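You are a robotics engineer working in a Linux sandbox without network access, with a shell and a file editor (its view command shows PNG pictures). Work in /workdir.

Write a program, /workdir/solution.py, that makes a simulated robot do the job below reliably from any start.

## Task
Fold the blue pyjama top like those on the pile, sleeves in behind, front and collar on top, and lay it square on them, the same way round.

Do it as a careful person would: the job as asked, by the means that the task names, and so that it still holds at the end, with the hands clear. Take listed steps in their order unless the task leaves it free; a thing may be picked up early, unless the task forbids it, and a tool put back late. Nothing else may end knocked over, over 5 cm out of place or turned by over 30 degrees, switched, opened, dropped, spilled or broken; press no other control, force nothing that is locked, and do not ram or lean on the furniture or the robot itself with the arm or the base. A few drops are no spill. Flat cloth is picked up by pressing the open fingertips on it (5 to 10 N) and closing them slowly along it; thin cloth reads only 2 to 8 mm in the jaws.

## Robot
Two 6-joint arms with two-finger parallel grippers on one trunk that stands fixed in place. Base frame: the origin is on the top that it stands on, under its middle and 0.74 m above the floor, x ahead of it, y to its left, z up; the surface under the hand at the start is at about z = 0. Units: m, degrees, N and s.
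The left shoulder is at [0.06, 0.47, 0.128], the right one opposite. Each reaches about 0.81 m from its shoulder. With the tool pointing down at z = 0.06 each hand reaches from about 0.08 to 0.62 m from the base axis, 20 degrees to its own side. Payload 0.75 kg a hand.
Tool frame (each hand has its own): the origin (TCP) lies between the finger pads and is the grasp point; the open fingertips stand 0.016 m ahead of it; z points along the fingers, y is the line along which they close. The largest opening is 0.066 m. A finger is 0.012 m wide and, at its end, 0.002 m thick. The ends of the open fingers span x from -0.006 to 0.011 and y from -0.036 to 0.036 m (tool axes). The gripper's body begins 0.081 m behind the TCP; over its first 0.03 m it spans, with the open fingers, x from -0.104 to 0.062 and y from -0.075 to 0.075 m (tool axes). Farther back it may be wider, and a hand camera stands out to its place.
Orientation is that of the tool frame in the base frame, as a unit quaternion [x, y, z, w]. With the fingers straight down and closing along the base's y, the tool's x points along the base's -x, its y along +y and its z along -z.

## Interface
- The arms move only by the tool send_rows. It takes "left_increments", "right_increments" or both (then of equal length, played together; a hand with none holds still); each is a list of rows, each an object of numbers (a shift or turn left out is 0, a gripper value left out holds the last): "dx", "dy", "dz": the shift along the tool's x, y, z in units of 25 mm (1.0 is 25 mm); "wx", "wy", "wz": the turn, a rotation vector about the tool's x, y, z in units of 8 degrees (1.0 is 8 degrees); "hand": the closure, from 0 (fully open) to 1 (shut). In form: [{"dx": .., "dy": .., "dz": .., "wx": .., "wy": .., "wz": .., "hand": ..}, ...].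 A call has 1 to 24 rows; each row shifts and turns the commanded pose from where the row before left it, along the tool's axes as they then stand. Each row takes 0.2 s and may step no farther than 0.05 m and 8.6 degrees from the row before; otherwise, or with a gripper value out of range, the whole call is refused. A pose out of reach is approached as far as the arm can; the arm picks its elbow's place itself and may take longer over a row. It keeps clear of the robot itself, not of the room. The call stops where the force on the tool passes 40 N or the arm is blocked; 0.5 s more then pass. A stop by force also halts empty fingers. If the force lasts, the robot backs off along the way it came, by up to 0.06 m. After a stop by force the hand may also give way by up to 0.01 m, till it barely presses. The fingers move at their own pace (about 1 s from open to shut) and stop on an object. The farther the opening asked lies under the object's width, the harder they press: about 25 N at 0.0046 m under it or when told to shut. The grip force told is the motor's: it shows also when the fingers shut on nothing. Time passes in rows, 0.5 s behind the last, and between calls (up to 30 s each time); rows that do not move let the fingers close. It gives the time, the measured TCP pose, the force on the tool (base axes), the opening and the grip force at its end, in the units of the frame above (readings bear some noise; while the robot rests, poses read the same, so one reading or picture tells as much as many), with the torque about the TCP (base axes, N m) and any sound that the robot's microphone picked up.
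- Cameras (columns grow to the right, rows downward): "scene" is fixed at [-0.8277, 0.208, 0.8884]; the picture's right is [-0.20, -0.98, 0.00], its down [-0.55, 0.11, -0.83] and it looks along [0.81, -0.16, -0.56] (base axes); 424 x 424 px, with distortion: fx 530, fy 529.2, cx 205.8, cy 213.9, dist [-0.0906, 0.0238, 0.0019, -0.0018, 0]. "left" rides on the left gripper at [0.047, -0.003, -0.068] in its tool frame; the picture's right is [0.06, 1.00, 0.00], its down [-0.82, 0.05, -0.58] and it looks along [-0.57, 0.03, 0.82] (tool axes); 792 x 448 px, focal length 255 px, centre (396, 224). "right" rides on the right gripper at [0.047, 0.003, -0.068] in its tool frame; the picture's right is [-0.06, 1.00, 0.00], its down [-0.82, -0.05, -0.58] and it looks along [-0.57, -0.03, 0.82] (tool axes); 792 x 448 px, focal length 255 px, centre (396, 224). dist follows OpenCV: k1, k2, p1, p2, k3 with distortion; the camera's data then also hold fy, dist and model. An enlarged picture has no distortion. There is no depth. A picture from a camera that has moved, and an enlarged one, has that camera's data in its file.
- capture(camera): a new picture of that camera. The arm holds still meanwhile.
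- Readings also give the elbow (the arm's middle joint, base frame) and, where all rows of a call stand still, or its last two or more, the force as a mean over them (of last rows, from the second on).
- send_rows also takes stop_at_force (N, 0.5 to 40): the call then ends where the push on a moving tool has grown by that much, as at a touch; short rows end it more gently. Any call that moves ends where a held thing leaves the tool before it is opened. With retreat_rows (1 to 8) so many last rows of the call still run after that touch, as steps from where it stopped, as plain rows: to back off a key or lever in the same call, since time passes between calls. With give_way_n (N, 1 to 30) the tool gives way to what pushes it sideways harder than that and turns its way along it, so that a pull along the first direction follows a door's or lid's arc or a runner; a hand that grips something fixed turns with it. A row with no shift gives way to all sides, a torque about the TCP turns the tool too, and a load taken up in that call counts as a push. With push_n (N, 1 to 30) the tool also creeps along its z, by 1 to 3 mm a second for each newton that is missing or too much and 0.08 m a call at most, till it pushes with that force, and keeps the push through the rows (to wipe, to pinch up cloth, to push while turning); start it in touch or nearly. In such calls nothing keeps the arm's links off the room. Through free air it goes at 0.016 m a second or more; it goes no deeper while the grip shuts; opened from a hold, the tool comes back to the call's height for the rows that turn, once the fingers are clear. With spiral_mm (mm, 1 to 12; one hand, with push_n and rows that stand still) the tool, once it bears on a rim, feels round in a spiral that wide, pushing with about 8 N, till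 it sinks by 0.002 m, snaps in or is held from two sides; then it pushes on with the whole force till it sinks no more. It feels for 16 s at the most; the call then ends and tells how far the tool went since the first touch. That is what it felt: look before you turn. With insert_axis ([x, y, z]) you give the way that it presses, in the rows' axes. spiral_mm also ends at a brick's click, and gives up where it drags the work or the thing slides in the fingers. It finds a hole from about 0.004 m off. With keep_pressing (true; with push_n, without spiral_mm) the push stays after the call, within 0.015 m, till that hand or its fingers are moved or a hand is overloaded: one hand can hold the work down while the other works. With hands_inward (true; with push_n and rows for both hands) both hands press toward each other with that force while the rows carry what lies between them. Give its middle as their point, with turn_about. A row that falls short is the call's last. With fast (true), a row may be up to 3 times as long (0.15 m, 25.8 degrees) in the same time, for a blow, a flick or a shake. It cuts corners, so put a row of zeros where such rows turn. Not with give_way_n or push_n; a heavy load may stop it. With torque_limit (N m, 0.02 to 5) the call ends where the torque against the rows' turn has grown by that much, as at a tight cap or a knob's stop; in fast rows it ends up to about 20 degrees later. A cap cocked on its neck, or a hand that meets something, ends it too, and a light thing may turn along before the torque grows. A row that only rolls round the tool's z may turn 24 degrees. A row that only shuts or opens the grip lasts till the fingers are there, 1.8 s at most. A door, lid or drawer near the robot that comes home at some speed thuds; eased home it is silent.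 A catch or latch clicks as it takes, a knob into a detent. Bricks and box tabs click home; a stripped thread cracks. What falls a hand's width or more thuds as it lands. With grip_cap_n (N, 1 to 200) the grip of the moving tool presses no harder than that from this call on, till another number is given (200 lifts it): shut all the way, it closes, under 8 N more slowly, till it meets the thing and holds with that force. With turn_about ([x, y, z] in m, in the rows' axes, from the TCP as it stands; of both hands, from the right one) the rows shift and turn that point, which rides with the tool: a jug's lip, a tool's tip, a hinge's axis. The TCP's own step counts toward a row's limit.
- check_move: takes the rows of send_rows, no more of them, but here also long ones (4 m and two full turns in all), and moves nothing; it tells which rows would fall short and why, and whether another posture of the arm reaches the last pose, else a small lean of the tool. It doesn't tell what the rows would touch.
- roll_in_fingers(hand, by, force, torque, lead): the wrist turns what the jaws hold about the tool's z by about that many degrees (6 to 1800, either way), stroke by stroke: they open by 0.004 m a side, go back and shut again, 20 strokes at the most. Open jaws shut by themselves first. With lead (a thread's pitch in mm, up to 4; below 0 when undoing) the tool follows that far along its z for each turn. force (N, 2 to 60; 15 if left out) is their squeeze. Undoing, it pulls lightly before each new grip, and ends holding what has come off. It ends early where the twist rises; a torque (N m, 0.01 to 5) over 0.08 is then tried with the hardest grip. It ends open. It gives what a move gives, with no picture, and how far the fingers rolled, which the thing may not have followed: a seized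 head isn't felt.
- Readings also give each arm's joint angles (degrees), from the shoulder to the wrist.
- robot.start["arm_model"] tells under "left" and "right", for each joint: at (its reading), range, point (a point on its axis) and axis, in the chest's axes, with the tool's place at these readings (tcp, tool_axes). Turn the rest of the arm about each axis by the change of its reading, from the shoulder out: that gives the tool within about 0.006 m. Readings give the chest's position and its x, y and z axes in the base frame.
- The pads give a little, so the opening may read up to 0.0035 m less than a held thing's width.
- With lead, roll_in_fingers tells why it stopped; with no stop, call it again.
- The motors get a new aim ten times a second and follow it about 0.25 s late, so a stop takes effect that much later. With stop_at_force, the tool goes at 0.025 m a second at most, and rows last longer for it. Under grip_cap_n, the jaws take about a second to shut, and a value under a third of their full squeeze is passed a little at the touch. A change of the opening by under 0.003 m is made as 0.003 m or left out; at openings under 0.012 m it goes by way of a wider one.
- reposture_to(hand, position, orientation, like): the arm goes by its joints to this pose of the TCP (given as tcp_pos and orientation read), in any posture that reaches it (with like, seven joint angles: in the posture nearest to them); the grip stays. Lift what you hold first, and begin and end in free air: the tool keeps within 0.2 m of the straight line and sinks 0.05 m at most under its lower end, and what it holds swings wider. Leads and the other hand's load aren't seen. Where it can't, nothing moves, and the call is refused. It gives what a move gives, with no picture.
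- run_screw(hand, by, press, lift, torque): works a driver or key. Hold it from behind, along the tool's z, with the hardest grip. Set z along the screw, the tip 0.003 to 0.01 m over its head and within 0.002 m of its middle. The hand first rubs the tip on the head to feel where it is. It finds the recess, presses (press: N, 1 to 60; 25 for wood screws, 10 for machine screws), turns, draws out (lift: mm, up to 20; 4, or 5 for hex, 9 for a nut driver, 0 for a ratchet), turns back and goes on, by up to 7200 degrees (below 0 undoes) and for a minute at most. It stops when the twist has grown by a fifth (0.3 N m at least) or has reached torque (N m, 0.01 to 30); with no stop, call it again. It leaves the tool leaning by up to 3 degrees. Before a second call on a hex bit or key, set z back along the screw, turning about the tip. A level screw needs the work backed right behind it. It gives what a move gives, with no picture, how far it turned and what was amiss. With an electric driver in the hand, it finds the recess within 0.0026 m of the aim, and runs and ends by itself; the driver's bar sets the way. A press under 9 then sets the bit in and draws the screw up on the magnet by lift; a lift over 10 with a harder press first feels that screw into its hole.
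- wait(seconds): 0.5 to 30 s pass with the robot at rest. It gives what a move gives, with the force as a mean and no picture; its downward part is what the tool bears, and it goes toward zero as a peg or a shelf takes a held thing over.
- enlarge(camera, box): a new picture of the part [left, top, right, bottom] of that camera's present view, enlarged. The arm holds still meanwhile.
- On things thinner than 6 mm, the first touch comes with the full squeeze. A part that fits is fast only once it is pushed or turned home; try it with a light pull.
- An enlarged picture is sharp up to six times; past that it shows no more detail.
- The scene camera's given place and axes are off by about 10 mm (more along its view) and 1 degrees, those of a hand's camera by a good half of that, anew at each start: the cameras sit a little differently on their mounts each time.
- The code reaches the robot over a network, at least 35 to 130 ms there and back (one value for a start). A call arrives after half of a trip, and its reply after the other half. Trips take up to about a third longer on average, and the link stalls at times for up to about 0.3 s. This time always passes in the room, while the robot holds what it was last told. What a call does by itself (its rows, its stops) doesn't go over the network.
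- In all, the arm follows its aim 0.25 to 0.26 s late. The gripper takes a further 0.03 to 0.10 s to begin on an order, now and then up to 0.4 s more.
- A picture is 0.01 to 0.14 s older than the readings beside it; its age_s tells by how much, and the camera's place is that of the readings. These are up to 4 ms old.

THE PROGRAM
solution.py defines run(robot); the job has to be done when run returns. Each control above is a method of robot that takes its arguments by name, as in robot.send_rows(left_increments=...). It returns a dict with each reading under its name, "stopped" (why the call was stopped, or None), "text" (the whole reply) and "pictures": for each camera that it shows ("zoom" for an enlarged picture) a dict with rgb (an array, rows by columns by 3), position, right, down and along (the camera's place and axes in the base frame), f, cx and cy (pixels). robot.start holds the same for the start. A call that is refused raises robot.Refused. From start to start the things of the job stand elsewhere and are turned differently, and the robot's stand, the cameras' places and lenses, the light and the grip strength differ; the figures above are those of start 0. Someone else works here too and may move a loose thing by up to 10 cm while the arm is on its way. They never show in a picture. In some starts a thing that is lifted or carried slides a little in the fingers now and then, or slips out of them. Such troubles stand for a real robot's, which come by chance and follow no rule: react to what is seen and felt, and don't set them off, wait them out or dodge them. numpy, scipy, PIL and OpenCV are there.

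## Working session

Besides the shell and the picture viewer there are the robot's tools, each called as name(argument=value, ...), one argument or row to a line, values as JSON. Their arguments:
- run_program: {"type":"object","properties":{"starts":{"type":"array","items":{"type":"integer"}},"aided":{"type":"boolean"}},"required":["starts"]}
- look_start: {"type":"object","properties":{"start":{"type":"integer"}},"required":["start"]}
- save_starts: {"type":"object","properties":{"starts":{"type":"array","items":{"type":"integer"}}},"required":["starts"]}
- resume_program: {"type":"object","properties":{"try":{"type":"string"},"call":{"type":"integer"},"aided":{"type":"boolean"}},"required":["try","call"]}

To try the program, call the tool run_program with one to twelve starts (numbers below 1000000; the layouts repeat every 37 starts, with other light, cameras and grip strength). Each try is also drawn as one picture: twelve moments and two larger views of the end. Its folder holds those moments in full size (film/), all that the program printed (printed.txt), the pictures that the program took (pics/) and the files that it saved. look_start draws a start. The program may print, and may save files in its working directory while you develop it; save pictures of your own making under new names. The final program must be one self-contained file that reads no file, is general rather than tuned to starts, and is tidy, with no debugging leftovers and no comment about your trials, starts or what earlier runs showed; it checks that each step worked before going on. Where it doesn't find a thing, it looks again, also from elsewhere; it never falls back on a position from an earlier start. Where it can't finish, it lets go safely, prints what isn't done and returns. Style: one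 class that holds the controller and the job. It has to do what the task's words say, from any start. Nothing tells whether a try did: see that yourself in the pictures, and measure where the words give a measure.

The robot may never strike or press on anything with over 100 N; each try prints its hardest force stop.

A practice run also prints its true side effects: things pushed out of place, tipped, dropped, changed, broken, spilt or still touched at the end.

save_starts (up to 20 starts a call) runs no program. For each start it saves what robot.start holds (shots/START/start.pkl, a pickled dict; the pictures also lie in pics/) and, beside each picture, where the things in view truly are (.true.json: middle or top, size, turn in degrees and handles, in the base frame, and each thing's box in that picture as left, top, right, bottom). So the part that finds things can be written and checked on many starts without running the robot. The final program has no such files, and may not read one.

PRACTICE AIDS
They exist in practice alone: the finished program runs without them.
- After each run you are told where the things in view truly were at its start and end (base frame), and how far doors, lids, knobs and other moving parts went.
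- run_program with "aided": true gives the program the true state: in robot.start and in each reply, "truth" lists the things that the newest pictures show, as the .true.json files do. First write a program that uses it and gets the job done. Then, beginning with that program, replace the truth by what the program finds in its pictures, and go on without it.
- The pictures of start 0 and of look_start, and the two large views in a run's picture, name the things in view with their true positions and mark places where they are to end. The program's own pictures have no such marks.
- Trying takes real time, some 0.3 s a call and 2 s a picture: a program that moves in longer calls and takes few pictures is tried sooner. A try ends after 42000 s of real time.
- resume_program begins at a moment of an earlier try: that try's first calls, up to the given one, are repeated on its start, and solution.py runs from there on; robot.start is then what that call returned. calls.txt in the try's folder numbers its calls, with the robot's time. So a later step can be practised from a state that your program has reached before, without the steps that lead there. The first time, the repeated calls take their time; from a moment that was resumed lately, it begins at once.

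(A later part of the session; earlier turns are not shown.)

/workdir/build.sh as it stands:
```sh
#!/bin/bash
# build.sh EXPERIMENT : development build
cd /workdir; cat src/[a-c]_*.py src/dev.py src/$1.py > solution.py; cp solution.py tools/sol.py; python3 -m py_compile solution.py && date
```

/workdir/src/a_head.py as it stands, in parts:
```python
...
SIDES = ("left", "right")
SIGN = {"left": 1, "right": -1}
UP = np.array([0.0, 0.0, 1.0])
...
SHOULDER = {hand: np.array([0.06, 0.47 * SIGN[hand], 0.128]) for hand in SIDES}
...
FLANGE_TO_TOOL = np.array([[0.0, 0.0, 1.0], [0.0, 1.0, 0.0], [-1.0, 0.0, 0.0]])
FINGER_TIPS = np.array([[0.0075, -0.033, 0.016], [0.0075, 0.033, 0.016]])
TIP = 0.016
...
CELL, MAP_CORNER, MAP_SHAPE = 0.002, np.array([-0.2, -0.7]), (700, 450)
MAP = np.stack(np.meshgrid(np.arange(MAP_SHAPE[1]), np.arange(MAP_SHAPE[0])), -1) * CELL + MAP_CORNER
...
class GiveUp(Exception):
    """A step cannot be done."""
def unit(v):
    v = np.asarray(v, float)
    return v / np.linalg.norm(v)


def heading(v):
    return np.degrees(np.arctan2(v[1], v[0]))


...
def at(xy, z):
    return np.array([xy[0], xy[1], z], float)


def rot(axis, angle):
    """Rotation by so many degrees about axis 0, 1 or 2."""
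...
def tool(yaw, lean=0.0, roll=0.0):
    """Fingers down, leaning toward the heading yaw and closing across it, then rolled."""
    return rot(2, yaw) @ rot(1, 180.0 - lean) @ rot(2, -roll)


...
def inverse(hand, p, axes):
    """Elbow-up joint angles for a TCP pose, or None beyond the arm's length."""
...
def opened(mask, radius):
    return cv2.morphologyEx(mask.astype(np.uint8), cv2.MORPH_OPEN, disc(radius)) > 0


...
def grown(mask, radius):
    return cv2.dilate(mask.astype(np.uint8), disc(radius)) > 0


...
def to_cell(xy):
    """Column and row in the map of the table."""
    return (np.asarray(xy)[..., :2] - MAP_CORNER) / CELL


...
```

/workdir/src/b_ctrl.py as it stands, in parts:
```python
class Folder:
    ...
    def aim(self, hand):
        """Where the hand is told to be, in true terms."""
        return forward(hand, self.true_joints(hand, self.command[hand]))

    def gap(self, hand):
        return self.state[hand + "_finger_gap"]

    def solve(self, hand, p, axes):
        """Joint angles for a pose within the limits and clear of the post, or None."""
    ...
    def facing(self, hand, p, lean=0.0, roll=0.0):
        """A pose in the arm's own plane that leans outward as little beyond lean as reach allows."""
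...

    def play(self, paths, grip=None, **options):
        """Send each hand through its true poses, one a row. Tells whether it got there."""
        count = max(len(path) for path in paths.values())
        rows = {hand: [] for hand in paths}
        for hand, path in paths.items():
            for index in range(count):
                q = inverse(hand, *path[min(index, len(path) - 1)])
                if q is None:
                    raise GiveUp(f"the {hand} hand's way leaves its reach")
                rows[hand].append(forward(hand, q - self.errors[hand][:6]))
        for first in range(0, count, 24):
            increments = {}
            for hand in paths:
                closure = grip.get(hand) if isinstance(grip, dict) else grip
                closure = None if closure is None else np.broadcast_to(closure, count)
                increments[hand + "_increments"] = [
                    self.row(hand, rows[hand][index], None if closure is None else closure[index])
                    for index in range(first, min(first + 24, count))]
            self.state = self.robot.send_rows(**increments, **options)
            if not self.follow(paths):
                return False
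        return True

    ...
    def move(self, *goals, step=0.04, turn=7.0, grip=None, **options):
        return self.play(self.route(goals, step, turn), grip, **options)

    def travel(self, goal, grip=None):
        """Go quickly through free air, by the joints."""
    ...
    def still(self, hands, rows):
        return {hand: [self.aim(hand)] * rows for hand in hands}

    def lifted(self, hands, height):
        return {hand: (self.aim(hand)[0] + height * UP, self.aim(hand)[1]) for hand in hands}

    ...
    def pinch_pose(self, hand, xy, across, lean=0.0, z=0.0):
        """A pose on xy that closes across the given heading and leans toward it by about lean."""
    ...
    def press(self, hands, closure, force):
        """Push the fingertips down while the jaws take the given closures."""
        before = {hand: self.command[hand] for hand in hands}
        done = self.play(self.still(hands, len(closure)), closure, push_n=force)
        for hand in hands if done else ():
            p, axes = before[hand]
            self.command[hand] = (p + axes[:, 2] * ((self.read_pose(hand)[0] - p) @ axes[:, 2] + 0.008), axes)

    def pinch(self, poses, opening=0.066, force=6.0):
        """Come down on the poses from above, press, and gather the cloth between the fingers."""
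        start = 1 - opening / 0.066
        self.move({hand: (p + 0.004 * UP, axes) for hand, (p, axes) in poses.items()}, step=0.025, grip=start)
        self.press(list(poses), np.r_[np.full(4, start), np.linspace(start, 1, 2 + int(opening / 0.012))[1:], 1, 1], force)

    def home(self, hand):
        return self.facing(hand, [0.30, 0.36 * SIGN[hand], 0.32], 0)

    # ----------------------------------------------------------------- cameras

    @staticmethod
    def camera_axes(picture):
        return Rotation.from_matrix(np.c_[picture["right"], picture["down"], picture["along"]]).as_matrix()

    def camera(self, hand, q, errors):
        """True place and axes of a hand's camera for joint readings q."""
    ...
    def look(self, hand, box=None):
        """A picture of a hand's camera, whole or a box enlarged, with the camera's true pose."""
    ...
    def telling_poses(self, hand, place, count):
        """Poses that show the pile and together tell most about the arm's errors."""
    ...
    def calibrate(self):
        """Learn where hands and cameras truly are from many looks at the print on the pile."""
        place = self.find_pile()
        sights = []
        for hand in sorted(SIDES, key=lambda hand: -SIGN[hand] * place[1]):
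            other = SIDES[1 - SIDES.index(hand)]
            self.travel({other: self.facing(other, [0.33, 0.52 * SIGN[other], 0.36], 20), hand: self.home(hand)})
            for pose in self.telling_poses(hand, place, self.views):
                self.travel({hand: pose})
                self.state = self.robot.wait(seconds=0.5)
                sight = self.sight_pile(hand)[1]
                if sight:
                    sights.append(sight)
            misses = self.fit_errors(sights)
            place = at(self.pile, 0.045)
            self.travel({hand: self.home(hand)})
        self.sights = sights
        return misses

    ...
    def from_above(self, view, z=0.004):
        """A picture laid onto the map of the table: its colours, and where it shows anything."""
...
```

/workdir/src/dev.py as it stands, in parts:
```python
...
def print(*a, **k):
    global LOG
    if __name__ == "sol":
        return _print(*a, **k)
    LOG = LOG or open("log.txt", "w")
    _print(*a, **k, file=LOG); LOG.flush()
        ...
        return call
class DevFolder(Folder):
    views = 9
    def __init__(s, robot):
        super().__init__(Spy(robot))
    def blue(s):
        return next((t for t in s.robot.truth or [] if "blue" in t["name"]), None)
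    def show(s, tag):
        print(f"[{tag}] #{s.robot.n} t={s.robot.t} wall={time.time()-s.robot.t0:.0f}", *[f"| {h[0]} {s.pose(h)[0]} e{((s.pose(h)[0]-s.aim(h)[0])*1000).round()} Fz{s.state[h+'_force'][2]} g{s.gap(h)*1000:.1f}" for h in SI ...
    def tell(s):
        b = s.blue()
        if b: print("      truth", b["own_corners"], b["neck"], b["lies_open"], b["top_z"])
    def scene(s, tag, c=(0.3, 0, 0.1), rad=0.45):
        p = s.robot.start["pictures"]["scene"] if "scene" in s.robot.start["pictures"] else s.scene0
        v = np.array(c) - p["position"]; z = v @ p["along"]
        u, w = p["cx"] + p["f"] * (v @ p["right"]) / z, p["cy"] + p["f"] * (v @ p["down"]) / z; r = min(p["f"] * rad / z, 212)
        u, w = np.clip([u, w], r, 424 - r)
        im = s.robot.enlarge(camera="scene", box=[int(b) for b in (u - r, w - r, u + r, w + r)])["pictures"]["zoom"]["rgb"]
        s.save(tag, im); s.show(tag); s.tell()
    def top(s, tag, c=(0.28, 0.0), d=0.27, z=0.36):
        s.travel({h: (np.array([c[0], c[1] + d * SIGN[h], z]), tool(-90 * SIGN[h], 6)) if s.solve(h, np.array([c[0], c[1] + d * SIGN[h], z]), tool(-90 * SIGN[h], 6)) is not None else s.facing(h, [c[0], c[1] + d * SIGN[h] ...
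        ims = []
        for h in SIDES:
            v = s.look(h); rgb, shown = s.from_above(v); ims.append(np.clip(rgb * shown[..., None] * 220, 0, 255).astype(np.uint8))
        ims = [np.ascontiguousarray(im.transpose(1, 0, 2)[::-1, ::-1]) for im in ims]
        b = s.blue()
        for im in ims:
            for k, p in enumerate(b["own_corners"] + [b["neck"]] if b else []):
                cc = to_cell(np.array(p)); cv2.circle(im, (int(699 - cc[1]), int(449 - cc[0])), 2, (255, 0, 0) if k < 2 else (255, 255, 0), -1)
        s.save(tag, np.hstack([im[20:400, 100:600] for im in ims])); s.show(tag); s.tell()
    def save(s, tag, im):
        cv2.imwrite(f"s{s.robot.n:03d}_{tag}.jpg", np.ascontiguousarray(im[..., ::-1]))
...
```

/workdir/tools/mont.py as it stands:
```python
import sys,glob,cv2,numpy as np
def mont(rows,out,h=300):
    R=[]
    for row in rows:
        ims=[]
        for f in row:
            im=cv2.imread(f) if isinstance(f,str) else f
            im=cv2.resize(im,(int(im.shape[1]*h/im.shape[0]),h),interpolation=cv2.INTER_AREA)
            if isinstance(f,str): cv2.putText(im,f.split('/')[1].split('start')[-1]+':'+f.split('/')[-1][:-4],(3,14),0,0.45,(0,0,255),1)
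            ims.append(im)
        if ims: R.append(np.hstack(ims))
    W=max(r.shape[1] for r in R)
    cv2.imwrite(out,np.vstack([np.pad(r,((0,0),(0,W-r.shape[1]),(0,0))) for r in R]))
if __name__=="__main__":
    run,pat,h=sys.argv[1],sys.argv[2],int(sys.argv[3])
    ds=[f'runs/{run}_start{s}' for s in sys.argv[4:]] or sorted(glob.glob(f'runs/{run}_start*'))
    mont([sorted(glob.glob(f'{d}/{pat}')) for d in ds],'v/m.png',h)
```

```bash
cd /workdir && python3 - <<'E'
import json,glob,numpy as np
for s in range(37):
    T={}
    for f in glob.glob(f'shots/{s}/pics/*.true.json'):
        for t in json.load(open(f))['things']: T[t['name']]=t
    p=T.get('folded pink pyjama top'); b=T.get('blue pyjama top')
    print(s, 'pile',p and (p['centre'][:2],p['yaw']), 'heap', b and (b['centre'][:2], [c[:2] for c in b['own_corners'][:2]]), [k for k in T if 'pyjama' not in k])
E
```

```text
0 pile ([0.159, -0.26], -100.0) heap ([0.176, 0.142], [[0.2, 0.235], [0.214, 0.025]]) ['dial', 'kitchen timer']
1 pile ([0.292, 0.268], 69.0) heap ([0.333, -0.177], [[0.315, -0.271], [0.288, -0.063]]) []
2 pile ([0.228, 0.276], 74.0) heap ([0.185, -0.129], [[0.204, -0.223], [0.101, -0.04]]) []
3 pile ([0.23, -0.298], -103.0) heap ([0.177, 0.206], [[0.148, 0.297], [0.272, 0.127]]) ['dial', 'kitchen timer']
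4 pile ([0.132, 0.214], 82.0) heap ([0.194, -0.155], [[0.165, -0.246], [0.163, -0.036]]) []
5 pile ([0.195, 0.204], 72.0) heap ([0.138, -0.219], [[0.1, -0.307], [0.118, -0.098]]) []
6 pile ([0.235, -0.254], -58.0) heap ([0.189, 0.23], [[0.187, 0.326], [0.256, 0.128]]) ['dial', 'kitchen timer']
7 pile ([0.305, 0.389], 118.0) heap ([0.28, -0.08], [[0.293, -0.174], [0.201, 0.015]]) []
8 pile ([0.099, 0.211], 87.0) heap ([0.237, -0.143], [[0.247, -0.238], [0.161, -0.046]]) []
9 pile ([0.197, 0.237], 111.0) heap ([0.273, -0.069], [[0.263, -0.164], [0.219, 0.041]]) []
10 pile ([0.206, -0.266], -61.0) heap ([0.174, 0.05], [[0.204, 0.141], [0.205, -0.069]]) ['dial', 'kitchen timer']
11 pile ([0.295, 0.447], 77.0) heap ([0.237, 0.094], [[0.217, 0.0], [0.195, 0.209]]) []
12 pile ([0.119, -0.229], -92.0) heap ([0.086, 0.14], [[0.085, 0.236], [0.152, 0.037]]) ['dial', 'kitchen timer']
13 pile ([0.319, 0.517], 111.0) heap ([0.308, 0.023], [[0.283, -0.07], [0.271, 0.14]]) []
14 pile ([0.256, 0.258], 89.0) heap ([0.293, -0.14], [[0.278, -0.235], [0.244, -0.028]]) []
15 pile ([0.324, 0.323], 122.0) heap ([0.308, -0.074], [[0.263, -0.158], [0.3, 0.049]]) []
16 pile ([0.234, -0.289], -92.0) heap ([0.157, 0.157], [[0.205, 0.239], [0.162, 0.034]]) ['dial', 'kitchen timer']
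17 pile ([0.173, 0.273], 117.0) heap ([0.265, -0.226], [[0.217, -0.308], [0.262, -0.103]]) []
18 pile ([0.138, -0.242], -75.0) heap ([0.151, 0.181], [[0.16, 0.276], [0.206, 0.072]]) ['dial', 'kitchen timer']
19 pile ([0.249, -0.24], -124.0) heap ([0.15, 0.179], [[0.147, 0.275], [0.218, 0.078]]) ['dial', 'kitchen timer']
20 pile ([0.334, 0.342], 113.0) heap ([0.28, -0.152], [[0.251, -0.243], [0.248, -0.034]]) []
21 pile ([0.299, 0.515], 107.0) heap ([0.277, 0.083], [[0.279, -0.013], [0.209, 0.185]]) []
22 pile ([0.156, 0.224], 109.0) heap ([0.153, -0.102], [[0.118, -0.191], [0.129, 0.018]]) []
23 pile ([0.245, -0.257], -99.0) heap ([0.131, 0.219], [[0.106, 0.311], [0.22, 0.135]]) ['dial', 'kitchen timer']
24 pile ([0.255, -0.26], -111.0) heap ([0.176, 0.076], [[0.178, 0.172], [0.24, -0.028]]) ['dial', 'kitchen timer']
25 pile ([0.327, 0.395], 59.0) heap ([0.304, 0.0], [[0.28, -0.093], [0.266, 0.117]]) []
26 pile ([0.305, 0.228], 85.0) heap ([0.186, -0.197], [[0.187, -0.293], [0.119, -0.095]]) []
27 pile ([0.145, 0.207], 60.0) heap ([0.299, -0.121], [[0.277, -0.214], [0.259, -0.005]]) []
28 pile ([0.25, 0.288], 125.0) heap ([0.297, -0.107], [[0.297, -0.203], [0.232, -0.004]]) []
29 pile ([0.276, 0.182], 84.0) heap ([0.238, -0.116], [[0.236, -0.212], [0.174, -0.012]]) []
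30 pile ([0.313, 0.413], 59.0) heap ([0.266, -0.006], [[0.256, -0.101], [0.211, 0.104]]) []
31 pile ([0.214, 0.238], 64.0) heap ([0.276, -0.093], [[0.278, -0.189], [0.209, 0.009]]) []
32 pile ([0.315, 0.423], 94.0) heap ([0.263, -0.088], [[0.272, -0.184], [0.189, 0.009]]) []
33 pile ([0.064, 0.244], 92.0) heap ([0.142, -0.128], [[0.104, -0.216], [0.122, -0.007]]) []
34 pile ([0.18, -0.26], -104.0) heap ([0.182, 0.174], [[0.21, 0.266], [0.215, 0.056]]) ['dial', 'kitchen timer']
35 pile ([0.249, -0.135], -64.0) heap ([0.154, 0.159], [[0.186, 0.249], [0.182, 0.04]]) ['dial', 'kitchen timer']
36 pile ([0.118, 0.229], 93.0) heap ([0.19, -0.197], [[0.145, -0.281], [0.182, -0.074]]) []
```

View /workdir/v/m.png

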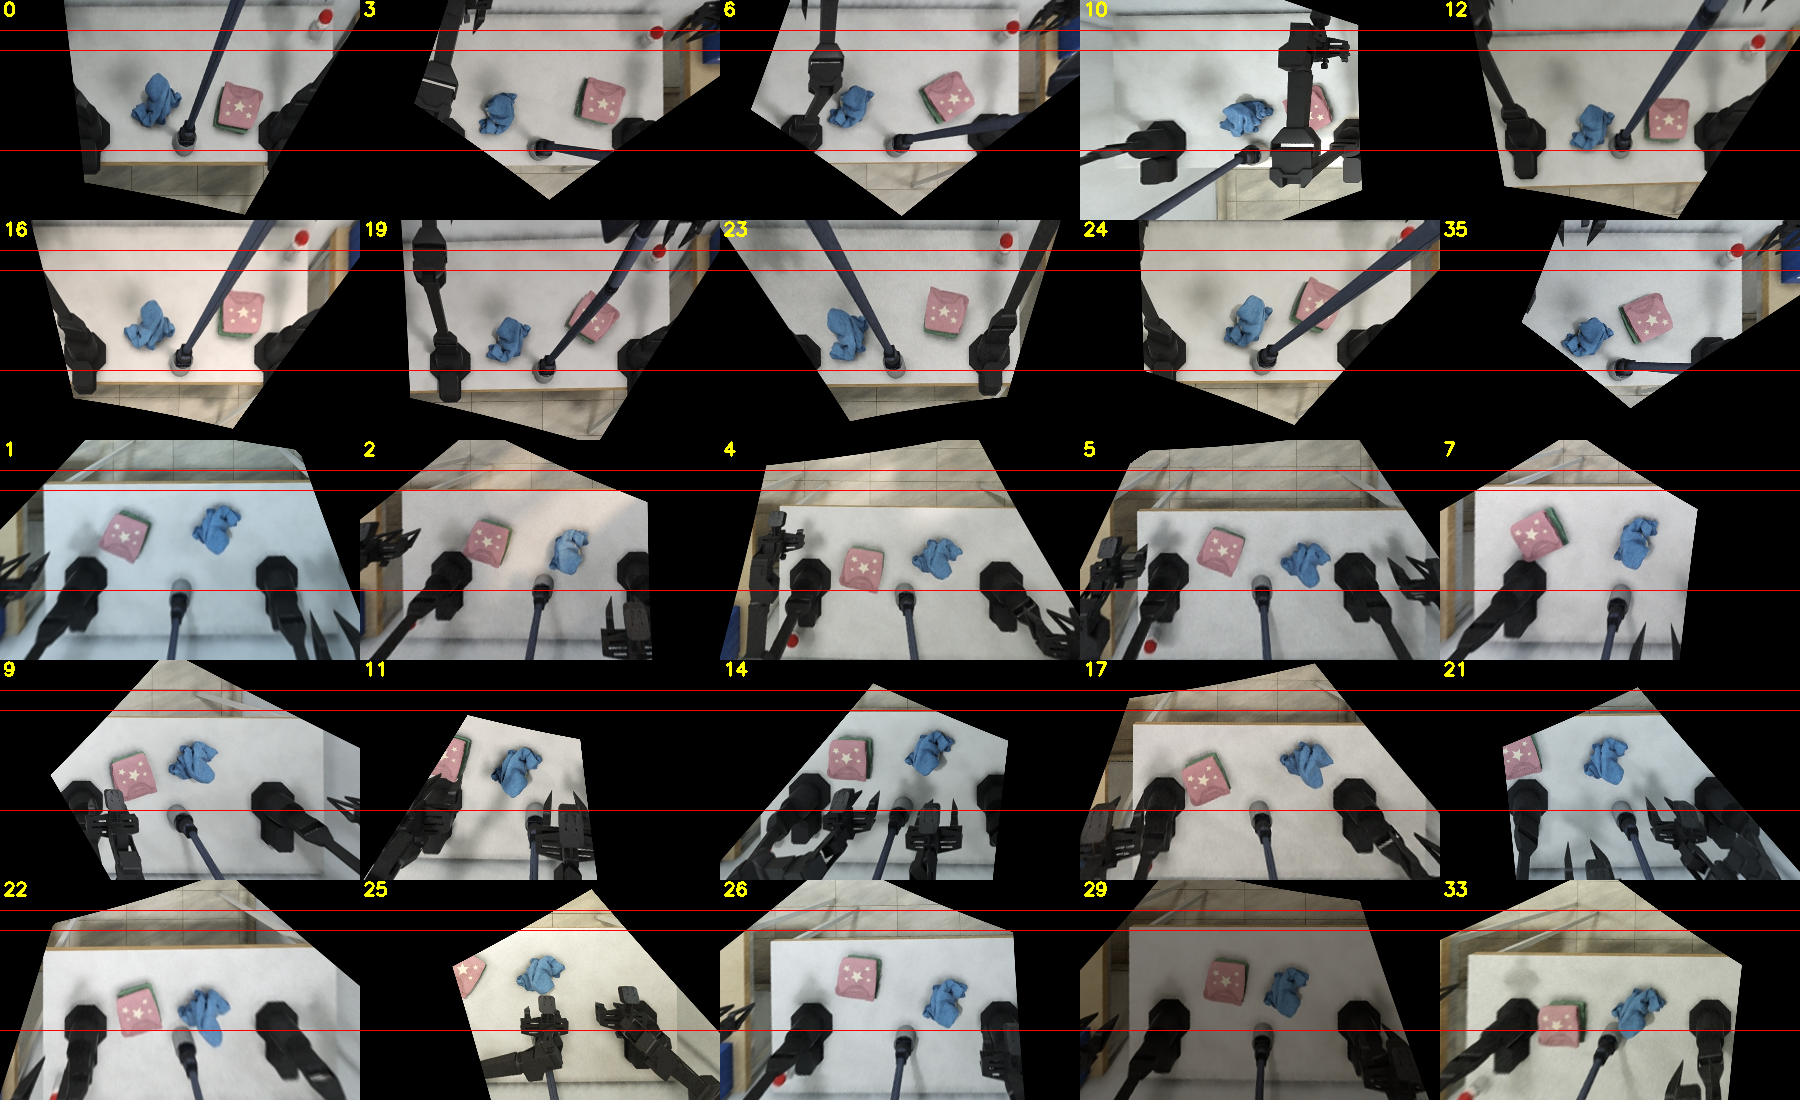

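```bash
cd /workdir && ls -d runs/008*; for s in 29 31 14 0 16 24; do [ -d runs/008_start$s ] && (echo $s; grep -A1 '^\[end\]' runs/008_start$s/log.txt | sed -n 2p); done; python3 - <<'E'
import sys; sys.path.insert(0,'tools')
from mont import mont
import glob,cv2
rows=[]
for s in (29,31,14):
    f=sorted(glob.glob(f'runs/008_start{s}/s*end.jpg')); rows.append(f)
mont(rows,'v/m.png',456)
E
```

```text
runs/008_start0
runs/008_start1
runs/008_start10
runs/008_start14
runs/008_start16
runs/008_start19
runs/008_start24
runs/008_start27
runs/008_start29
runs/008_start31
runs/008_start34
runs/008_start9
29
      truth [[0.219, -0.437, 0.007], [0.217, 0.322, 0.007], [0.385, 0.087, 0.035], [0.346, -0.221, 0.003]] [0.412, -0.065, 0.002] 0.6 0.067
31
      truth [[0.229, -0.421, 0.002], [0.208, 0.327, 0.054], [0.353, 0.097, 0.001], [0.318, -0.216, 0.001]] [0.384, -0.067, 0.002] 0.59 0.082
14
      truth [[0.228, -0.434, 0.011], [0.213, 0.332, 0.057], [0.337, 0.099, 0.001], [0.327, -0.223, 0.001]] [0.377, -0.063, 0.002] 0.61 0.085
0
      truth [[0.514, 0.407, 0.016], [0.507, -0.291, 0.002], [0.348, -0.102, 0.001], [0.331, 0.205, 0.001]] [0.317, 0.047, 0.002] 0.58 0.045
16
      truth [[0.533, 0.442, 0.012], [0.517, -0.345, 0.004], [0.364, -0.13, 0.001], [0.36, 0.179, 0.003]] [0.37, 0.02, 0.001] 0.6 0.037
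24
      truth [[0.531, 0.411, 0.014], [0.517, -0.304, 0.005], [0.343, -0.132, 0.001], [0.339, 0.175, 0.001]] [0.316, 0.011, 0.001] 0.54 0.049
```

View /workdir/v/m.png

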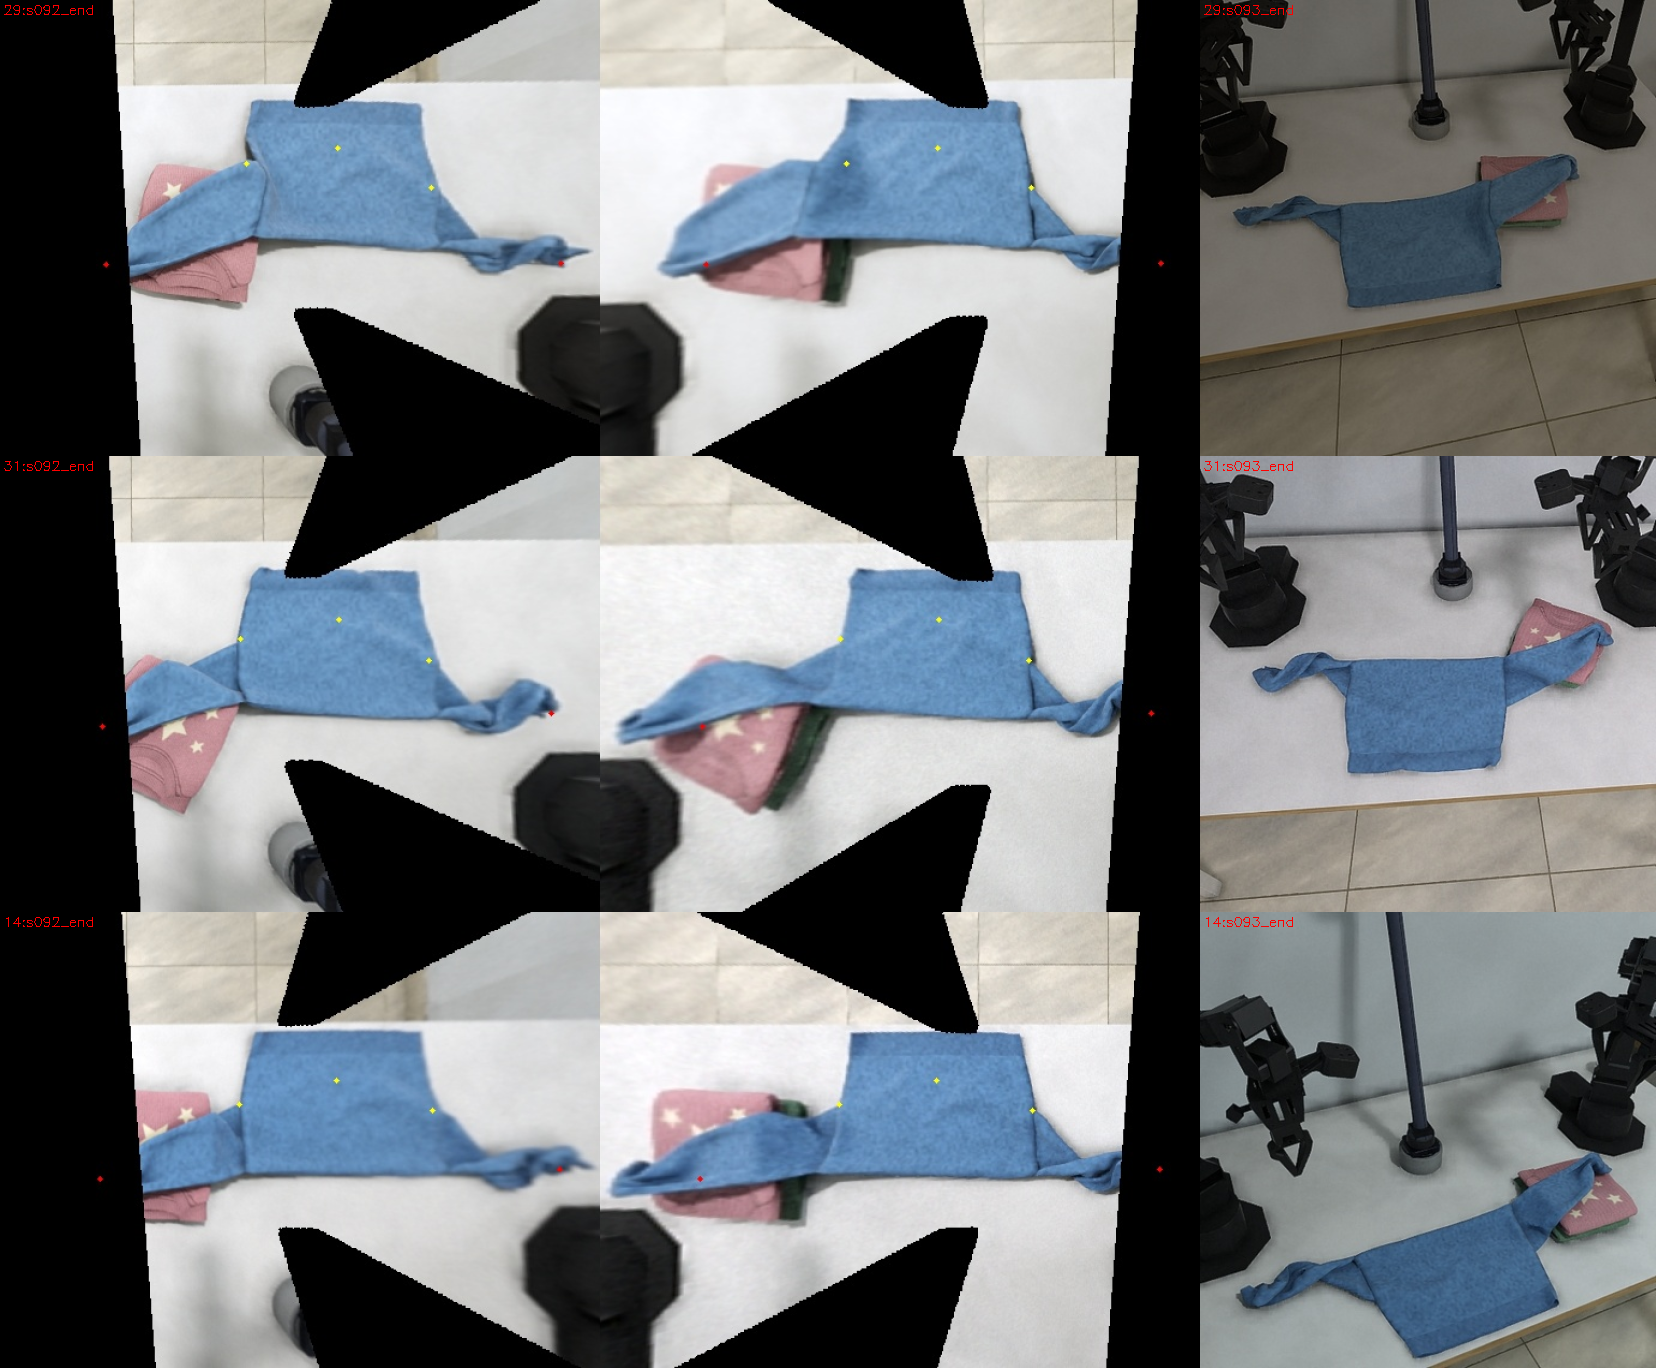

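```bash
cd /workdir && python3 - <<'E'
import re,json,glob
s=open('src/b_ctrl.py').read()
s=s.replace("self.telling_poses(hand, place, self.views)","self.telling_poses(hand, place, 8)")
s=s.replace('''    def play(self, paths''','''    def nearest(self, hand, p, axes):
        """The pose, leant outward in the arm's plane as far as reach demands."""
        p = np.asarray(p, float)
        hinge = np.cross(unit(at(p - SHOULDER[hand], 0.0)), UP)
        for tilt in range(0, 92, 2):
            turned = Rotation.from_rotvec(tilt * hinge, degrees=True).as_matrix() @ axes
            q = self.solve(hand, p, turned)
            if q is not None and q[2] > 27 and q[4] < 117:
                return p, turned
        raise GiveUp(f"the {hand} hand cannot reach {p.round(2)}")

    def play(self, paths''')
old=s[s.index("    def pinch(self"):s.index("    def home(")]
s=s.replace(old,'''    def pinch(self, poses, opening=0.066, force=6.0):
        """Come down on the poses from above, press, and gather the cloth. Tells whether all hands hold some."""
        start = 1 - opening / 0.066
        self.travel({hand: self.nearest(hand, p + 0.09 * UP, axes) for hand, (p, axes) in poses.items()}, start)
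        self.move({hand: (p + 0.02 * UP, axes) for hand, (p, axes) in poses.items()},
                  {hand: (p + 0.002 * UP, axes) for hand, (p, axes) in poses.items()}, step=0.03)
        self.press(list(poses), np.r_[np.full(4, start), np.linspace(start, 1, 2 + int(opening / 0.015))[1:], 1], force)
        if any(self.gap(hand) > 0.009 for hand in poses):
            self.play(self.still(poses, 2), 1.0)
        return all(self.gap(hand) > 0.0012 for hand in poses)

    def release(self, hands, opening=0.04, rise=0.08):
        self.play(self.still(hands, 2), 1 - opening / 0.066)
        self.move({hand: self.nearest(hand, *pose) for hand, pose in self.lifted(hands, rise).items()})

''')
s+='''
    def overlook(self, hand, spot):
        """A pose whose camera sees a band along x through the spot, clear of the fingers."""
        offers = []
        for tilt, height in itertools.product(range(-4, 56, 4), np.arange(0.32, 0.53, 0.03)):
            axes = tool(-90 * SIGN[hand], tilt)
            ray = axes @ rot(1, -8) @ UP
            p = at(spot, 0.0) + ray * height / ray[2] - axes @ self.seat[hand][0]
            q = self.solve(hand, p, axes)
            if q is not None and q[2] > 27 and q[4] < 118 and abs(q[3]) < 80:
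                offers.append((abs(tilt) - 120 * height, (p, axes)))
        return min(offers, key=lambda offer: offer[0])[1] if offers else self.home(hand)

    def survey(self, centre, wide=True):
        """The table from above around a spot, put together from the steepest view of each cell."""
        steepest, mosaic = np.zeros(MAP_SHAPE), np.zeros(MAP_SHAPE + (3,), np.float32)
        for inner in SIDES:
            offsets = {hand: SIGN[hand] * (0.08 if hand == inner else 0.31) for hand in SIDES}
            self.travel({hand: self.overlook(hand, centre + np.array([0.0, offsets[hand]])) for hand in SIDES}, 0)
            self.state = self.robot.wait(seconds=0.5)
            for hand in SIDES if wide else (inner,):
                view = self.look(hand)
                rgb, shown = self.from_above(view)
                steep = view["origin"][2] / np.linalg.norm(MAP - view["origin"][:2], axis=2).clip(0.05)
                steep *= shown * np.where(grown(opened(rgb.max(2) < 0.27, 3), 3), 0.01, 1.0)
                mosaic[steep > steepest] = rgb[steep > steepest]
                steepest = np.maximum(steepest, steep)
        return mosaic
'''
open('src/b_ctrl.py','w').write(s)
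a=open('src/a_head.py').read()
a=a.replace("FINGER_TIPS = np.array([[0.0075, -0.033, 0.016], [0.0075, 0.033, 0.016]])","FINGER_TIPS = np.array([[0.0063, -0.0347, 0.02], [0.0063, 0.0347, 0.02]])")
open('src/a_head.py','w').write(a)
H={}
for k in range(37):
    for f in glob.glob(f'shots/{k}/pics/*.true.json'):
        for t in json.load(open(f))['things']:
            if 'blue' in t['name']: H[k]=t['centre'][:2]
d=open('src/dev.py').read()
d=d.replace("class DevFolder(Folder):\n    views = 9\n","HEAPS = np.array(%s)\nclass DevFolder(Folder):\n"%[H[k] for k in range(37)])
old=d[d.index("    def top(s"):d.index("    def save(")]
d=d.replace(old,'''    def layout(s):
        return int(np.linalg.norm(HEAPS - s.blue()["centre"][:2], axis=1).argmin())
    def draw(s, tag, mosaic, marks=()):
        im = np.ascontiguousarray(np.clip(mosaic * 220, 0, 255).astype(np.uint8).transpose(1, 0, 2)[::-1, ::-1])
        cv2.imwrite(f"m{s.robot.n:03d}_{tag}.png", np.clip(mosaic * 180, 0, 255).astype(np.uint8)[..., ::-1])
        b = s.blue()
        for k, p in enumerate(b["own_corners"] + [b["neck"]] if b else []):
            cc = to_cell(np.array(p)); cv2.circle(im, (int(round(699 - cc[1])), int(round(449 - cc[0]))), 2, (255, 0, 0) if k < 2 else (255, 255, 0), -1)
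        for p in marks:
            cc = to_cell(np.array(p)); cv2.circle(im, (int(round(699 - cc[1])), int(round(449 - cc[0]))), 3, (0, 255, 0), 1)
        im[49::50, 49::50] = 0
        s.save(tag, im[30:390, 90:610]); s.show(tag); s.tell()
    def top(s, tag, c, wide=True):
        m = s.survey(np.array(c[:2], float), wide); s.draw(tag, m); return m
''')
open('src/dev.py','w').write(d)
E
cat > src/e6.py <<'E'
def experiment(f):
    import os
    L = f.layout(); print(os.getcwd(), L)
    V = {0: "a", 16: "a", 7: "a", 25: "a", 24: "b", 19: "b", 32: "b", 30: "b", 13: "c", 11: "c", 20: "c", 15: "d"}[L]
    f.calibrate(); f.show("cal"); print(V, f.pile)
    sg = 1 if f.pile[1] > 0 else -1          # the lower body's front faces sg * x in the cuff hang
    y0 = np.clip(f.pile[1] - sg * 0.34, -0.1, 0.1) if abs(f.pile[1]) < 0.34 else 0.0
    f.top("heap", f.blue()["centre"], False)
    T = f.blue(); oc = np.array(T["own_corners"]); cs = dict(zip(SIDES, sorted([oc[0], oc[1]], key=lambda p: -p[1])))
    ax = unit((cs["left"] - cs["right"])[:2])
    ok = f.pinch({h: f.pinch_pose(h, cs[h][:2] - SIGN[h] * 0.012 * ax, heading(-SIGN[h] * ax), 20) for h in SIDES}); f.show(f"cuffs {ok}")
    def both(x, z, w, lean=30): return {h: f.facing(h, [x, y0 + SIGN[h] * w, z], lean) for h in SIDES}
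    def keep(R, x, z, w): return {h: f.nearest(h, [x, y0 + SIGN[h] * w, z], R[h]) for h in SIDES}
    def pts():
        T = f.blue(); oc = np.array(T["own_corners"])[:, :2]
        return dict(zip(SIDES, sorted(oc[:2], key=lambda p: -p[1]))), dict(zip(SIDES, sorted(oc[2:], key=lambda p: -p[1]))), np.array(T["neck"][:2])
    W = 0.385
    d = sg if V in "ab" else -sg
    xs, xe = (0.20, 0.50) if d > 0 else (0.53, 0.21)
    f.move(f.lifted(SIDES, 0.06), both(0.3, 0.25, 0.16), both(0.33, 0.46, 0.3, 50), both(xs, 0.42, W, 40), step=0.045)
    f.move(both(xs + 0.02 * d, 0.30, W), both(xs + 0.13 * d, 0.17, W), both(xe, 0.08, W - 0.01), both(xe, 0.03, W - 0.02), step=0.035)
    if V == "d":
        for h, o in (("right", "left"), ("left", "right")):
            s = SIGN[h]
            if h == "right": f.move({o: f.facing(o, [xe + 0.05, y0 + 0.36, 0.08], 0)})
            f.move({h: f.facing(h, [xe + 0.08, y0 + s * 0.27, 0.2], 10)}, {h: f.facing(h, [xe + 0.1, y0 + s * 0.08, 0.27], 10)}, {h: f.facing(h, [xe + 0.1, y0 - s * 0.1, 0.18], 10)},
                   {h: f.facing(h, [xe + 0.1, y0 - s * 0.2, 0.07], 10)}); f.scene("across", (0.3, y0, 0.05), 0.35)
            f.move({h: f.facing(h, [xe + 0.12, y0 - s * 0.1, 0.11], 10)}, {h: f.facing(h, [xe + 0.16, y0 + s * 0.04, 0.04], 10)})
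            f.release([h]); f.travel({h: f.home(h)})
        f.top("U", (0.33, y0), False); f.scene("U", (0.3, y0, 0.05), 0.3)
        return
    f.release(SIDES, 0.066)
    f.top("L", (0.33, y0))
    cuff, sh, neck = pts(); e = unit(sh["left"] - sh["right"]); mid = (sh["left"] + sh["right"]) / 2
    u = np.array([e[1], -e[0]]) * -d
    if V == "c":
        hem = {h: neck + 0.06 * u + SIGN[h] * 0.125 * e for h in SIDES}
        P = {h: f.pinch_pose(h, hem[h], heading(-u), 10) for h in SIDES}
        ok = f.pinch(P, 0.035); f.show(f"hem {ok}")
        R = {h: P[h][1] for h in SIDES}; x = hem["left"][0]; y0 = neck[1]
        f.move(keep(R, x - 0.05, 0.14, 0.125), keep(R, x - 0.2, 0.22, 0.125), keep(R, x - 0.33, 0.14, 0.125), keep(R, 0.14, 0.05, 0.125), keep(R, 0.12, 0.025, 0.125), step=0.035)
        f.show("flipped"); f.release(SIDES); f.top("F", (0.3, y0)); f.scene("F", (0.3, y0, 0.0), 0.4)
        for h, o in (("right", "left"), ("left", "right")):
            s = SIGN[h]; T = f.blue(); oc = np.array(T["own_corners"])[:, :2]
            c = oc[np.argmax(s * oc[:2, 1])]; shp = oc[2 + np.argmax(s * oc[2:, 1])]; a = unit(shp - c)
            f.travel({o: f.home(o)})
            ok = f.pinch({h: f.pinch_pose(h, c + 0.015 * a, heading(a), 10)}, 0.05); f.show(f"cuff {ok}")
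            xa = shp[0] - 0.08
            f.move(f.lifted([h], 0.06), {h: f.facing(h, [xa - 0.05, y0 + s * 0.25, 0.2], 10)}, {h: f.facing(h, [xa - 0.08, y0 + s * 0.06, 0.27], 10)}, {h: f.facing(h, [xa - 0.1, y0 - s * 0.08, 0.17], 10)},
                   {h: f.facing(h, [xa - 0.1, y0 - s * 0.19, 0.06], 10)}); f.scene("across", (0.3, y0, 0.05), 0.35)
            f.move({h: f.facing(h, [xa - 0.16, y0 - s * 0.08, 0.1], 10)}, {h: f.facing(h, [xa - 0.22, y0 + s * 0.02, 0.03], 10)})
            f.release([h]); f.top("side", (0.3, y0))
        return
    if V == "a":
        P = {h: f.pinch_pose(h, sh[h] + SIGN[h] * 0.012 * e - 0.022 * u, heading(-SIGN[h] * e), 20) for h in SIDES}; w = np.linalg.norm(sh["left"] - sh["right"]) / 2 + 0.012
    else:
        P = {h: f.pinch_pose(h, mid + SIGN[h] * 0.105 * e + 0.005 * u, heading(-SIGN[h] * e), 25) for h in SIDES}; w = 0.105
    ok = f.pinch(P, 0.04, 5.0 if L in (24, 32) else 7.0); f.show(f"shoulders {ok}")
    R = {h: P[h][1] for h in SIDES}
    xs, xe = (0.19, 0.49) if sg > 0 else (0.52, 0.17)
    f.move(f.lifted(SIDES, 0.1), keep(R, 0.33, 0.3, w), keep(R, 0.33, 0.46, w), step=0.04); f.scene("hang", (0.33, y0, 0.25), 0.35)
    if V == "b":
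        for k in range(2):
            f.play({h: [(f.aim(h)[0], f.aim(h)[1] @ rot(2, 8 * j * SIGN[h] * sg * (1 if L in (24, 32) else -1))) for j in range(1, 9)] for h in SIDES})
        f.scene("twist", (0.33, y0, 0.25), 0.35)
        R = {h: f.aim(h)[1] for h in SIDES}
    f.move(keep(R, xs, 0.42, w), keep(R, xs + 0.03 * sg, 0.3, w), keep(R, xe - 0.06 * sg, 0.07, w), keep(R, xe, 0.03, w), step=0.035); f.scene("laid", (0.33, y0, 0.0), 0.35)
    if V == "a":
        f.move(keep(R, xe, 0.07, w - 0.02), keep(R, xe, 0.09, 0.1), keep(R, xe, 0.06, 0.06), keep(R, xe, 0.035, 0.045), step=0.025); f.show("in")
    f.release(SIDES, 0.035); f.top("F", (0.33, y0)); f.scene("F", (0.33, y0, 0.0), 0.35)
    if V == "a":
        cuff, sh, neck = pts(); e = unit(sh["left"] - sh["right"]); u = np.array([sg, 0.0])
        P = {h: f.pinch_pose(h, neck + [0, SIGN[h] * 0.08] - 0.025 * u, heading([0, -SIGN[h]]), 25) for h in SIDES}; w = 0.08
        ok = f.pinch(P, 0.04); f.show(f"corners {ok}"); R = {h: P[h][1] for h in SIDES}
        f.move(f.lifted(SIDES, 0.1), keep(R, 0.33, 0.3, w), keep(R, 0.33, 0.46, w), step=0.04); f.scene("hang2", (0.33, y0, 0.25), 0.35)
        f.move(keep(R, xs, 0.42, w), keep(R, xs + 0.03 * sg, 0.3, w), keep(R, xe - 0.06 * sg, 0.07, w), keep(R, xe, 0.03, w), step=0.035)
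        f.release(SIDES, 0.035); f.top("F2", (0.33, y0), False); f.scene("F2", (0.33, y0, 0.0), 0.35)
E
./build.sh e6
cat > tools/fake.py <<'E'
"""Kinematics-only stand-in, to catch reach errors and typos before a real try."""
import sys, pickle, json, glob, os, importlib, numpy as np
sys.path.insert(0, '/workdir/tools')
import sol
from scipy.spatial.transform import Rotation
class Fake:
    class Refused(Exception): pass
    def __init__(s, k):
        s.start = pickle.load(open(f'/workdir/shots/{k}/start.pkl', 'rb')); T = {}
        for f in glob.glob(f'/workdir/shots/{k}/pics/*.true.json'):
            for t in json.load(open(f))['things']: T[t['name']] = t
        s.start['truth'] = list(T.values()); s.st = dict(s.start); s.st['text'] = ''; s.st['stopped'] = None; s.st['t'] = 0
        s.p = {h: (np.array(s.st[h + '_tcp_pos']), Rotation.from_quat(s.st[h + '_orientation']).as_matrix()) for h in sol.SIDES}; s.warn = set()
    def send_rows(s, fast=False, **kw):
        n = max(len(kw.get(h + '_increments', [])) for h in sol.SIDES); assert 0 < n <= 24
        for i in range(n):
            for h in sol.SIDES:
                if h + '_increments' not in kw: continue
                r = kw[h + '_increments'][i]; p, R = s.p[h]
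                d = np.array([r['dx'], r['dy'], r['dz']]) * .025; w = np.array([r['wx'], r['wy'], r['wz']]) * 8
                assert np.linalg.norm(d) <= .05 * (3 if fast else 1) and np.linalg.norm(w) <= 8.6 * (3 if fast else 1), (h, d, w)
                s.p[h] = (p + R @ d, R @ Rotation.from_rotvec(w, degrees=True).as_matrix())
                q = sol.inverse(h, *s.p[h])
                if q is None or (q < sol.JOINT_MIN - 2).any() or (q > sol.JOINT_MAX + 2).any(): s.warn.add(f'{h} limit t={s.st["t"]:.0f} {s.p[h][0].round(2)} {None if q is None else q.round()}')
                if 'hand' in r: s.st[h + '_finger_gap'] = max(0.004, .066 * (1 - r['hand']))
        s.st['t'] += .2 * n + .6
        for h in sol.SIDES:
            s.st[h + '_tcp_pos'] = s.p[h][0]; s.st[h + '_orientation'] = Rotation.from_matrix(s.p[h][1]).as_quat()
        return dict(s.st)
    def wait(s, seconds): s.st['t'] += seconds; return dict(s.st)
    def capture(s, camera): return dict(s.st, pictures=s.start['pictures'])
    def enlarge(s, camera, box): return dict(s.st, pictures=dict(zoom=s.start['pictures'][camera]))
E
cat > tools/t6.py <<'E'
import sys,os; sys.path.insert(0,'/workdir/tools')
from fake import *
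os.makedirs('/tmp/w',exist_ok=True); os.chdir('/tmp/w')
for k in (0,16,7,25,24,19,32,30,13,11,20,15):
    r=Fake(k); f=sol.DevFolder(r); sol.print=lambda *a,**k:None
    P=[t for t in r.start['truth'] if 'pink' in t['name']][0]
    def cal(): f.pile=np.r_[P['centre'][:2],P['yaw']]; f.travel({h:f.home(h) for h in sol.SIDES})
    f.calibrate=cal
    top=f.top; B=f.blue(); sg=1 if P['centre'][1]>0 else -1
    def top2(tag,c,wide=True):
        top(tag,c,wide); y=c[1]
        if tag=='L':
            d=sg if k not in (13,11,20) else -sg; x=0.35 if d>0 else 0.37
            B['own_corners']=[[x+.13*d,y+.36,0],[x+.13*d,y-.36,0],[x,y+.165,0],[x,y-.165,0]]; B['neck']=[x-.04*d,y,0]
        if tag=='F' and k not in (13,11,20): B['neck']=[0.5 if sg>0 else 0.16,y,0]
    f.top=top2
    try: sol.experiment(f); print(k,'ok',round(r.st['t']),sorted(r.warn)[:3])
    except Exception as e:
        import traceback; print(k,repr(e),[l.lineno for l in traceback.extract_tb(e.__traceback__)],traceback.extract_tb(e.__traceback__)[1].line[:150])
E
python3 tools/t6.py
```

```text
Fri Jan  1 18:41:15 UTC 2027
0 ok 71 []
16 ok 71 []
7 ok 73 []
25 ok 69 []
24 GiveUp('the right hand cannot reach [ 0.23 -0.02  0.07]') [17, 783, 729, 293] f.move(keep(R, xs, 0.42, w), keep(R, xs + 0.03 * sg, 0.3, w), keep(R, xe - 0.06 * sg, 0.07, w), keep(R, xe, 0.03, w), step=0.035); f.scene("laid", (0.
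19 GiveUp('the right hand cannot reach [ 0.23 -0.    0.07]') [17, 783, 729, 293] f.move(keep(R, xs, 0.42, w), keep(R, xs + 0.03 * sg, 0.3, w), keep(R, xe - 0.06 * sg, 0.07, w), keep(R, xe, 0.03, w), step=0.035); f.scene("laid", (0.
32 ok 57 ['left limit t=44 [0.27 0.11 0.26] [  54.  -11.  106.   19.   51. -174.]', 'left limit t=44 [0.29 0.11 0.23] [ 50.  -8. 107.  23.  48. 179.]', 'left limit t=44 [0.31 0.11 0.21] [ 47.  -4. 108.  27.  45. 173.]']
30 ok 52 []
13 GiveUp('the right hand cannot reach [ 0.07 -0.02  0.11]') [17, 768, 433, 293] f.release([h]); f.top("side", (0.3, y0))
11 GiveUp('the right hand cannot reach [ 0.07 -0.02  0.11]') [17, 768, 433, 293] f.release([h]); f.top("side", (0.3, y0))
20 GiveUp('the right hand cannot reach [ 0.07 -0.02  0.11]') [17, 768, 433, 293] f.release([h]); f.top("side", (0.3, y0))
15 ok 49 []
```

```bash
cd /workdir && python3 - <<'E'
s=open('src/e6.py').read()
s=s.replace('V = {0: "a", 16: "a", 7: "a", 25: "a", 24: "b", 19: "b", 32: "b", 30: "b", 13: "c", 11: "c", 20: "c", 15: "d"}[L]','V = {0: "a", 16: "c", 7: "a", 25: "a", 24: "b", 19: "c", 32: "b", 30: "b", 13: "c", 11: "e", 20: "e", 15: "d"}[L]')
s=s.replace('d = sg if V in "ab" else -sg','d = sg if V in "abc" else -sg')
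old=s[s.index('    if V == "c":\n        hem'):s.index('    if V == "a":\n        P =')]
s=s.replace(old,'''    if V == "e":
        hem = {h: neck + 0.06 * u + SIGN[h] * (0.125 if L == 11 else 0.10) * e for h in SIDES}; w = 0.125 if L == 11 else 0.10
        P = {h: f.pinch_pose(h, hem[h], heading(-SIGN[h] * e), 20) for h in SIDES}
        ok = f.pinch(P, 0.035); f.show(f"hem {ok}")
        R = {h: P[h][1] for h in SIDES}; y0 = neck[1]
        f.move(f.lifted(SIDES, 0.1), keep(R, 0.36, 0.35, w), keep(R, 0.33, 0.62, w)); f.scene("hang", (0.33, y0, 0.3), 0.4)
        if L == 20:
            for k in range(2):
                f.play({h: [(f.aim(h)[0], f.aim(h)[1] @ rot(2, 8 * j * SIGN[h])) for j in range(1, 8)] for h in SIDES})
            f.scene("twist", (0.33, y0, 0.3), 0.4); R = {h: f.aim(h)[1] for h in SIDES}
        f.move(keep(R, 0.28, 0.6, w), keep(R, 0.5, 0.4, w), keep(R, 0.46, 0.3, w), keep(R, 0.2, 0.07, w), keep(R, 0.15, 0.03, w), step=0.035)
        f.release(SIDES); f.top("F", (0.3, y0)); f.scene("F", (0.3, y0, 0.0), 0.4)
        return
''')
s=s.replace('    if V == "a":\n        P = {h: f.pinch_pose(h, sh[h]','    if V in "ac":\n        P = {h: f.pinch_pose(h, sh[h]')
s=s.replace("8 * j * SIGN[h] * sg * (1 if L in (24, 32) else -1))) for j in range(1, 9)]","-8 * j * SIGN[h] * sg)) for j in range(1, {24: 7, 32: 10, 30: 8}[L])]")
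s+='''    if V == "c":
        for h, o in (("right", "left"), ("left", "right")):
            s = SIGN[h]; T = f.blue(); oc = np.array(T["own_corners"])[:, :2]; y0 = T["neck"][1]
            c = oc[np.argmax(s * oc[:2, 1])]; shp = oc[2 + np.argmax(s * oc[2:, 1])]; a = unit(shp - c)
            f.travel({o: f.home(o)})
            ok = f.pinch({h: f.pinch_pose(h, c + 0.015 * a, heading(a), 10)}, 0.05); f.show(f"cuff {ok}")
            X = lambda k: shp[0] - sg * k
            f.move(f.lifted([h], 0.06), {h: f.facing(h, [X(0.17), y0 + s * 0.2, 0.18], 10)}, {h: f.facing(h, [X(0.15), y0 + s * 0.04, 0.22], 10)}, {h: f.facing(h, [X(0.15), y0 - s * 0.08, 0.15], 10)},
                   {h: f.facing(h, [X(0.16), y0 - s * 0.17, 0.06], 10)}); f.scene("across", (0.3, y0, 0.05), 0.35)
            f.move({h: f.facing(h, [X(0.22), y0 - s * 0.08, 0.08], 10)}, {h: f.facing(h, [X(0.28), y0 + s * 0.02, 0.03], 10)})
            f.release([h]); f.top("side", (0.3, y0))
'''
open('src/e6.py','w').write(s)
t=open('tools/t6.py').read()
t=t.replace("(13,11,20)","(11,20)").replace("B['neck']=[0.5 if sg>0 else 0.16,y,0]","x=0.47 if sg>0 else 0.19; B['neck']=[x+.03*sg,y,0]; B['own_corners']=[[x-.26*sg,y+.2,0],[x-.26*sg,y-.2,0],[x,y+.165,0],[x,y-.165,0]]")
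open('tools/t6.py','w').write(t)
E
./build.sh e6; python3 tools/t6.py
```

```text
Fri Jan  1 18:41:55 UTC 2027
0 ok 71 []
16 ok 90 []
7 ok 73 []
25 ok 69 []
24 GiveUp('the right hand cannot reach [ 0.23 -0.02  0.07]') [17, 778, 729, 293] f.move(keep(R, xs, 0.42, w), keep(R, xs + 0.03 * sg, 0.3, w), keep(R, xe - 0.06 * sg, 0.07, w), keep(R, xe, 0.03, w), step=0.035); f.scene("laid", (0.
19 ok 94 ['right limit t=63 [0.35 0.27 0.07] [68. 72. 27.  1.  8. -1.]']
32 ok 56 []
30 ok 51 []
13 ok 88 []
11 ok 50 []
20 GiveUp('the left hand cannot reach [0.2  0.1  0.07]') [17, 762, 729, 293] f.move(keep(R, 0.28, 0.6, w), keep(R, 0.5, 0.4, w), keep(R, 0.46, 0.3, w), keep(R, 0.2, 0.07, w), keep(R, 0.15, 0.03, w), step=0.035)
15 ok 49 []
```

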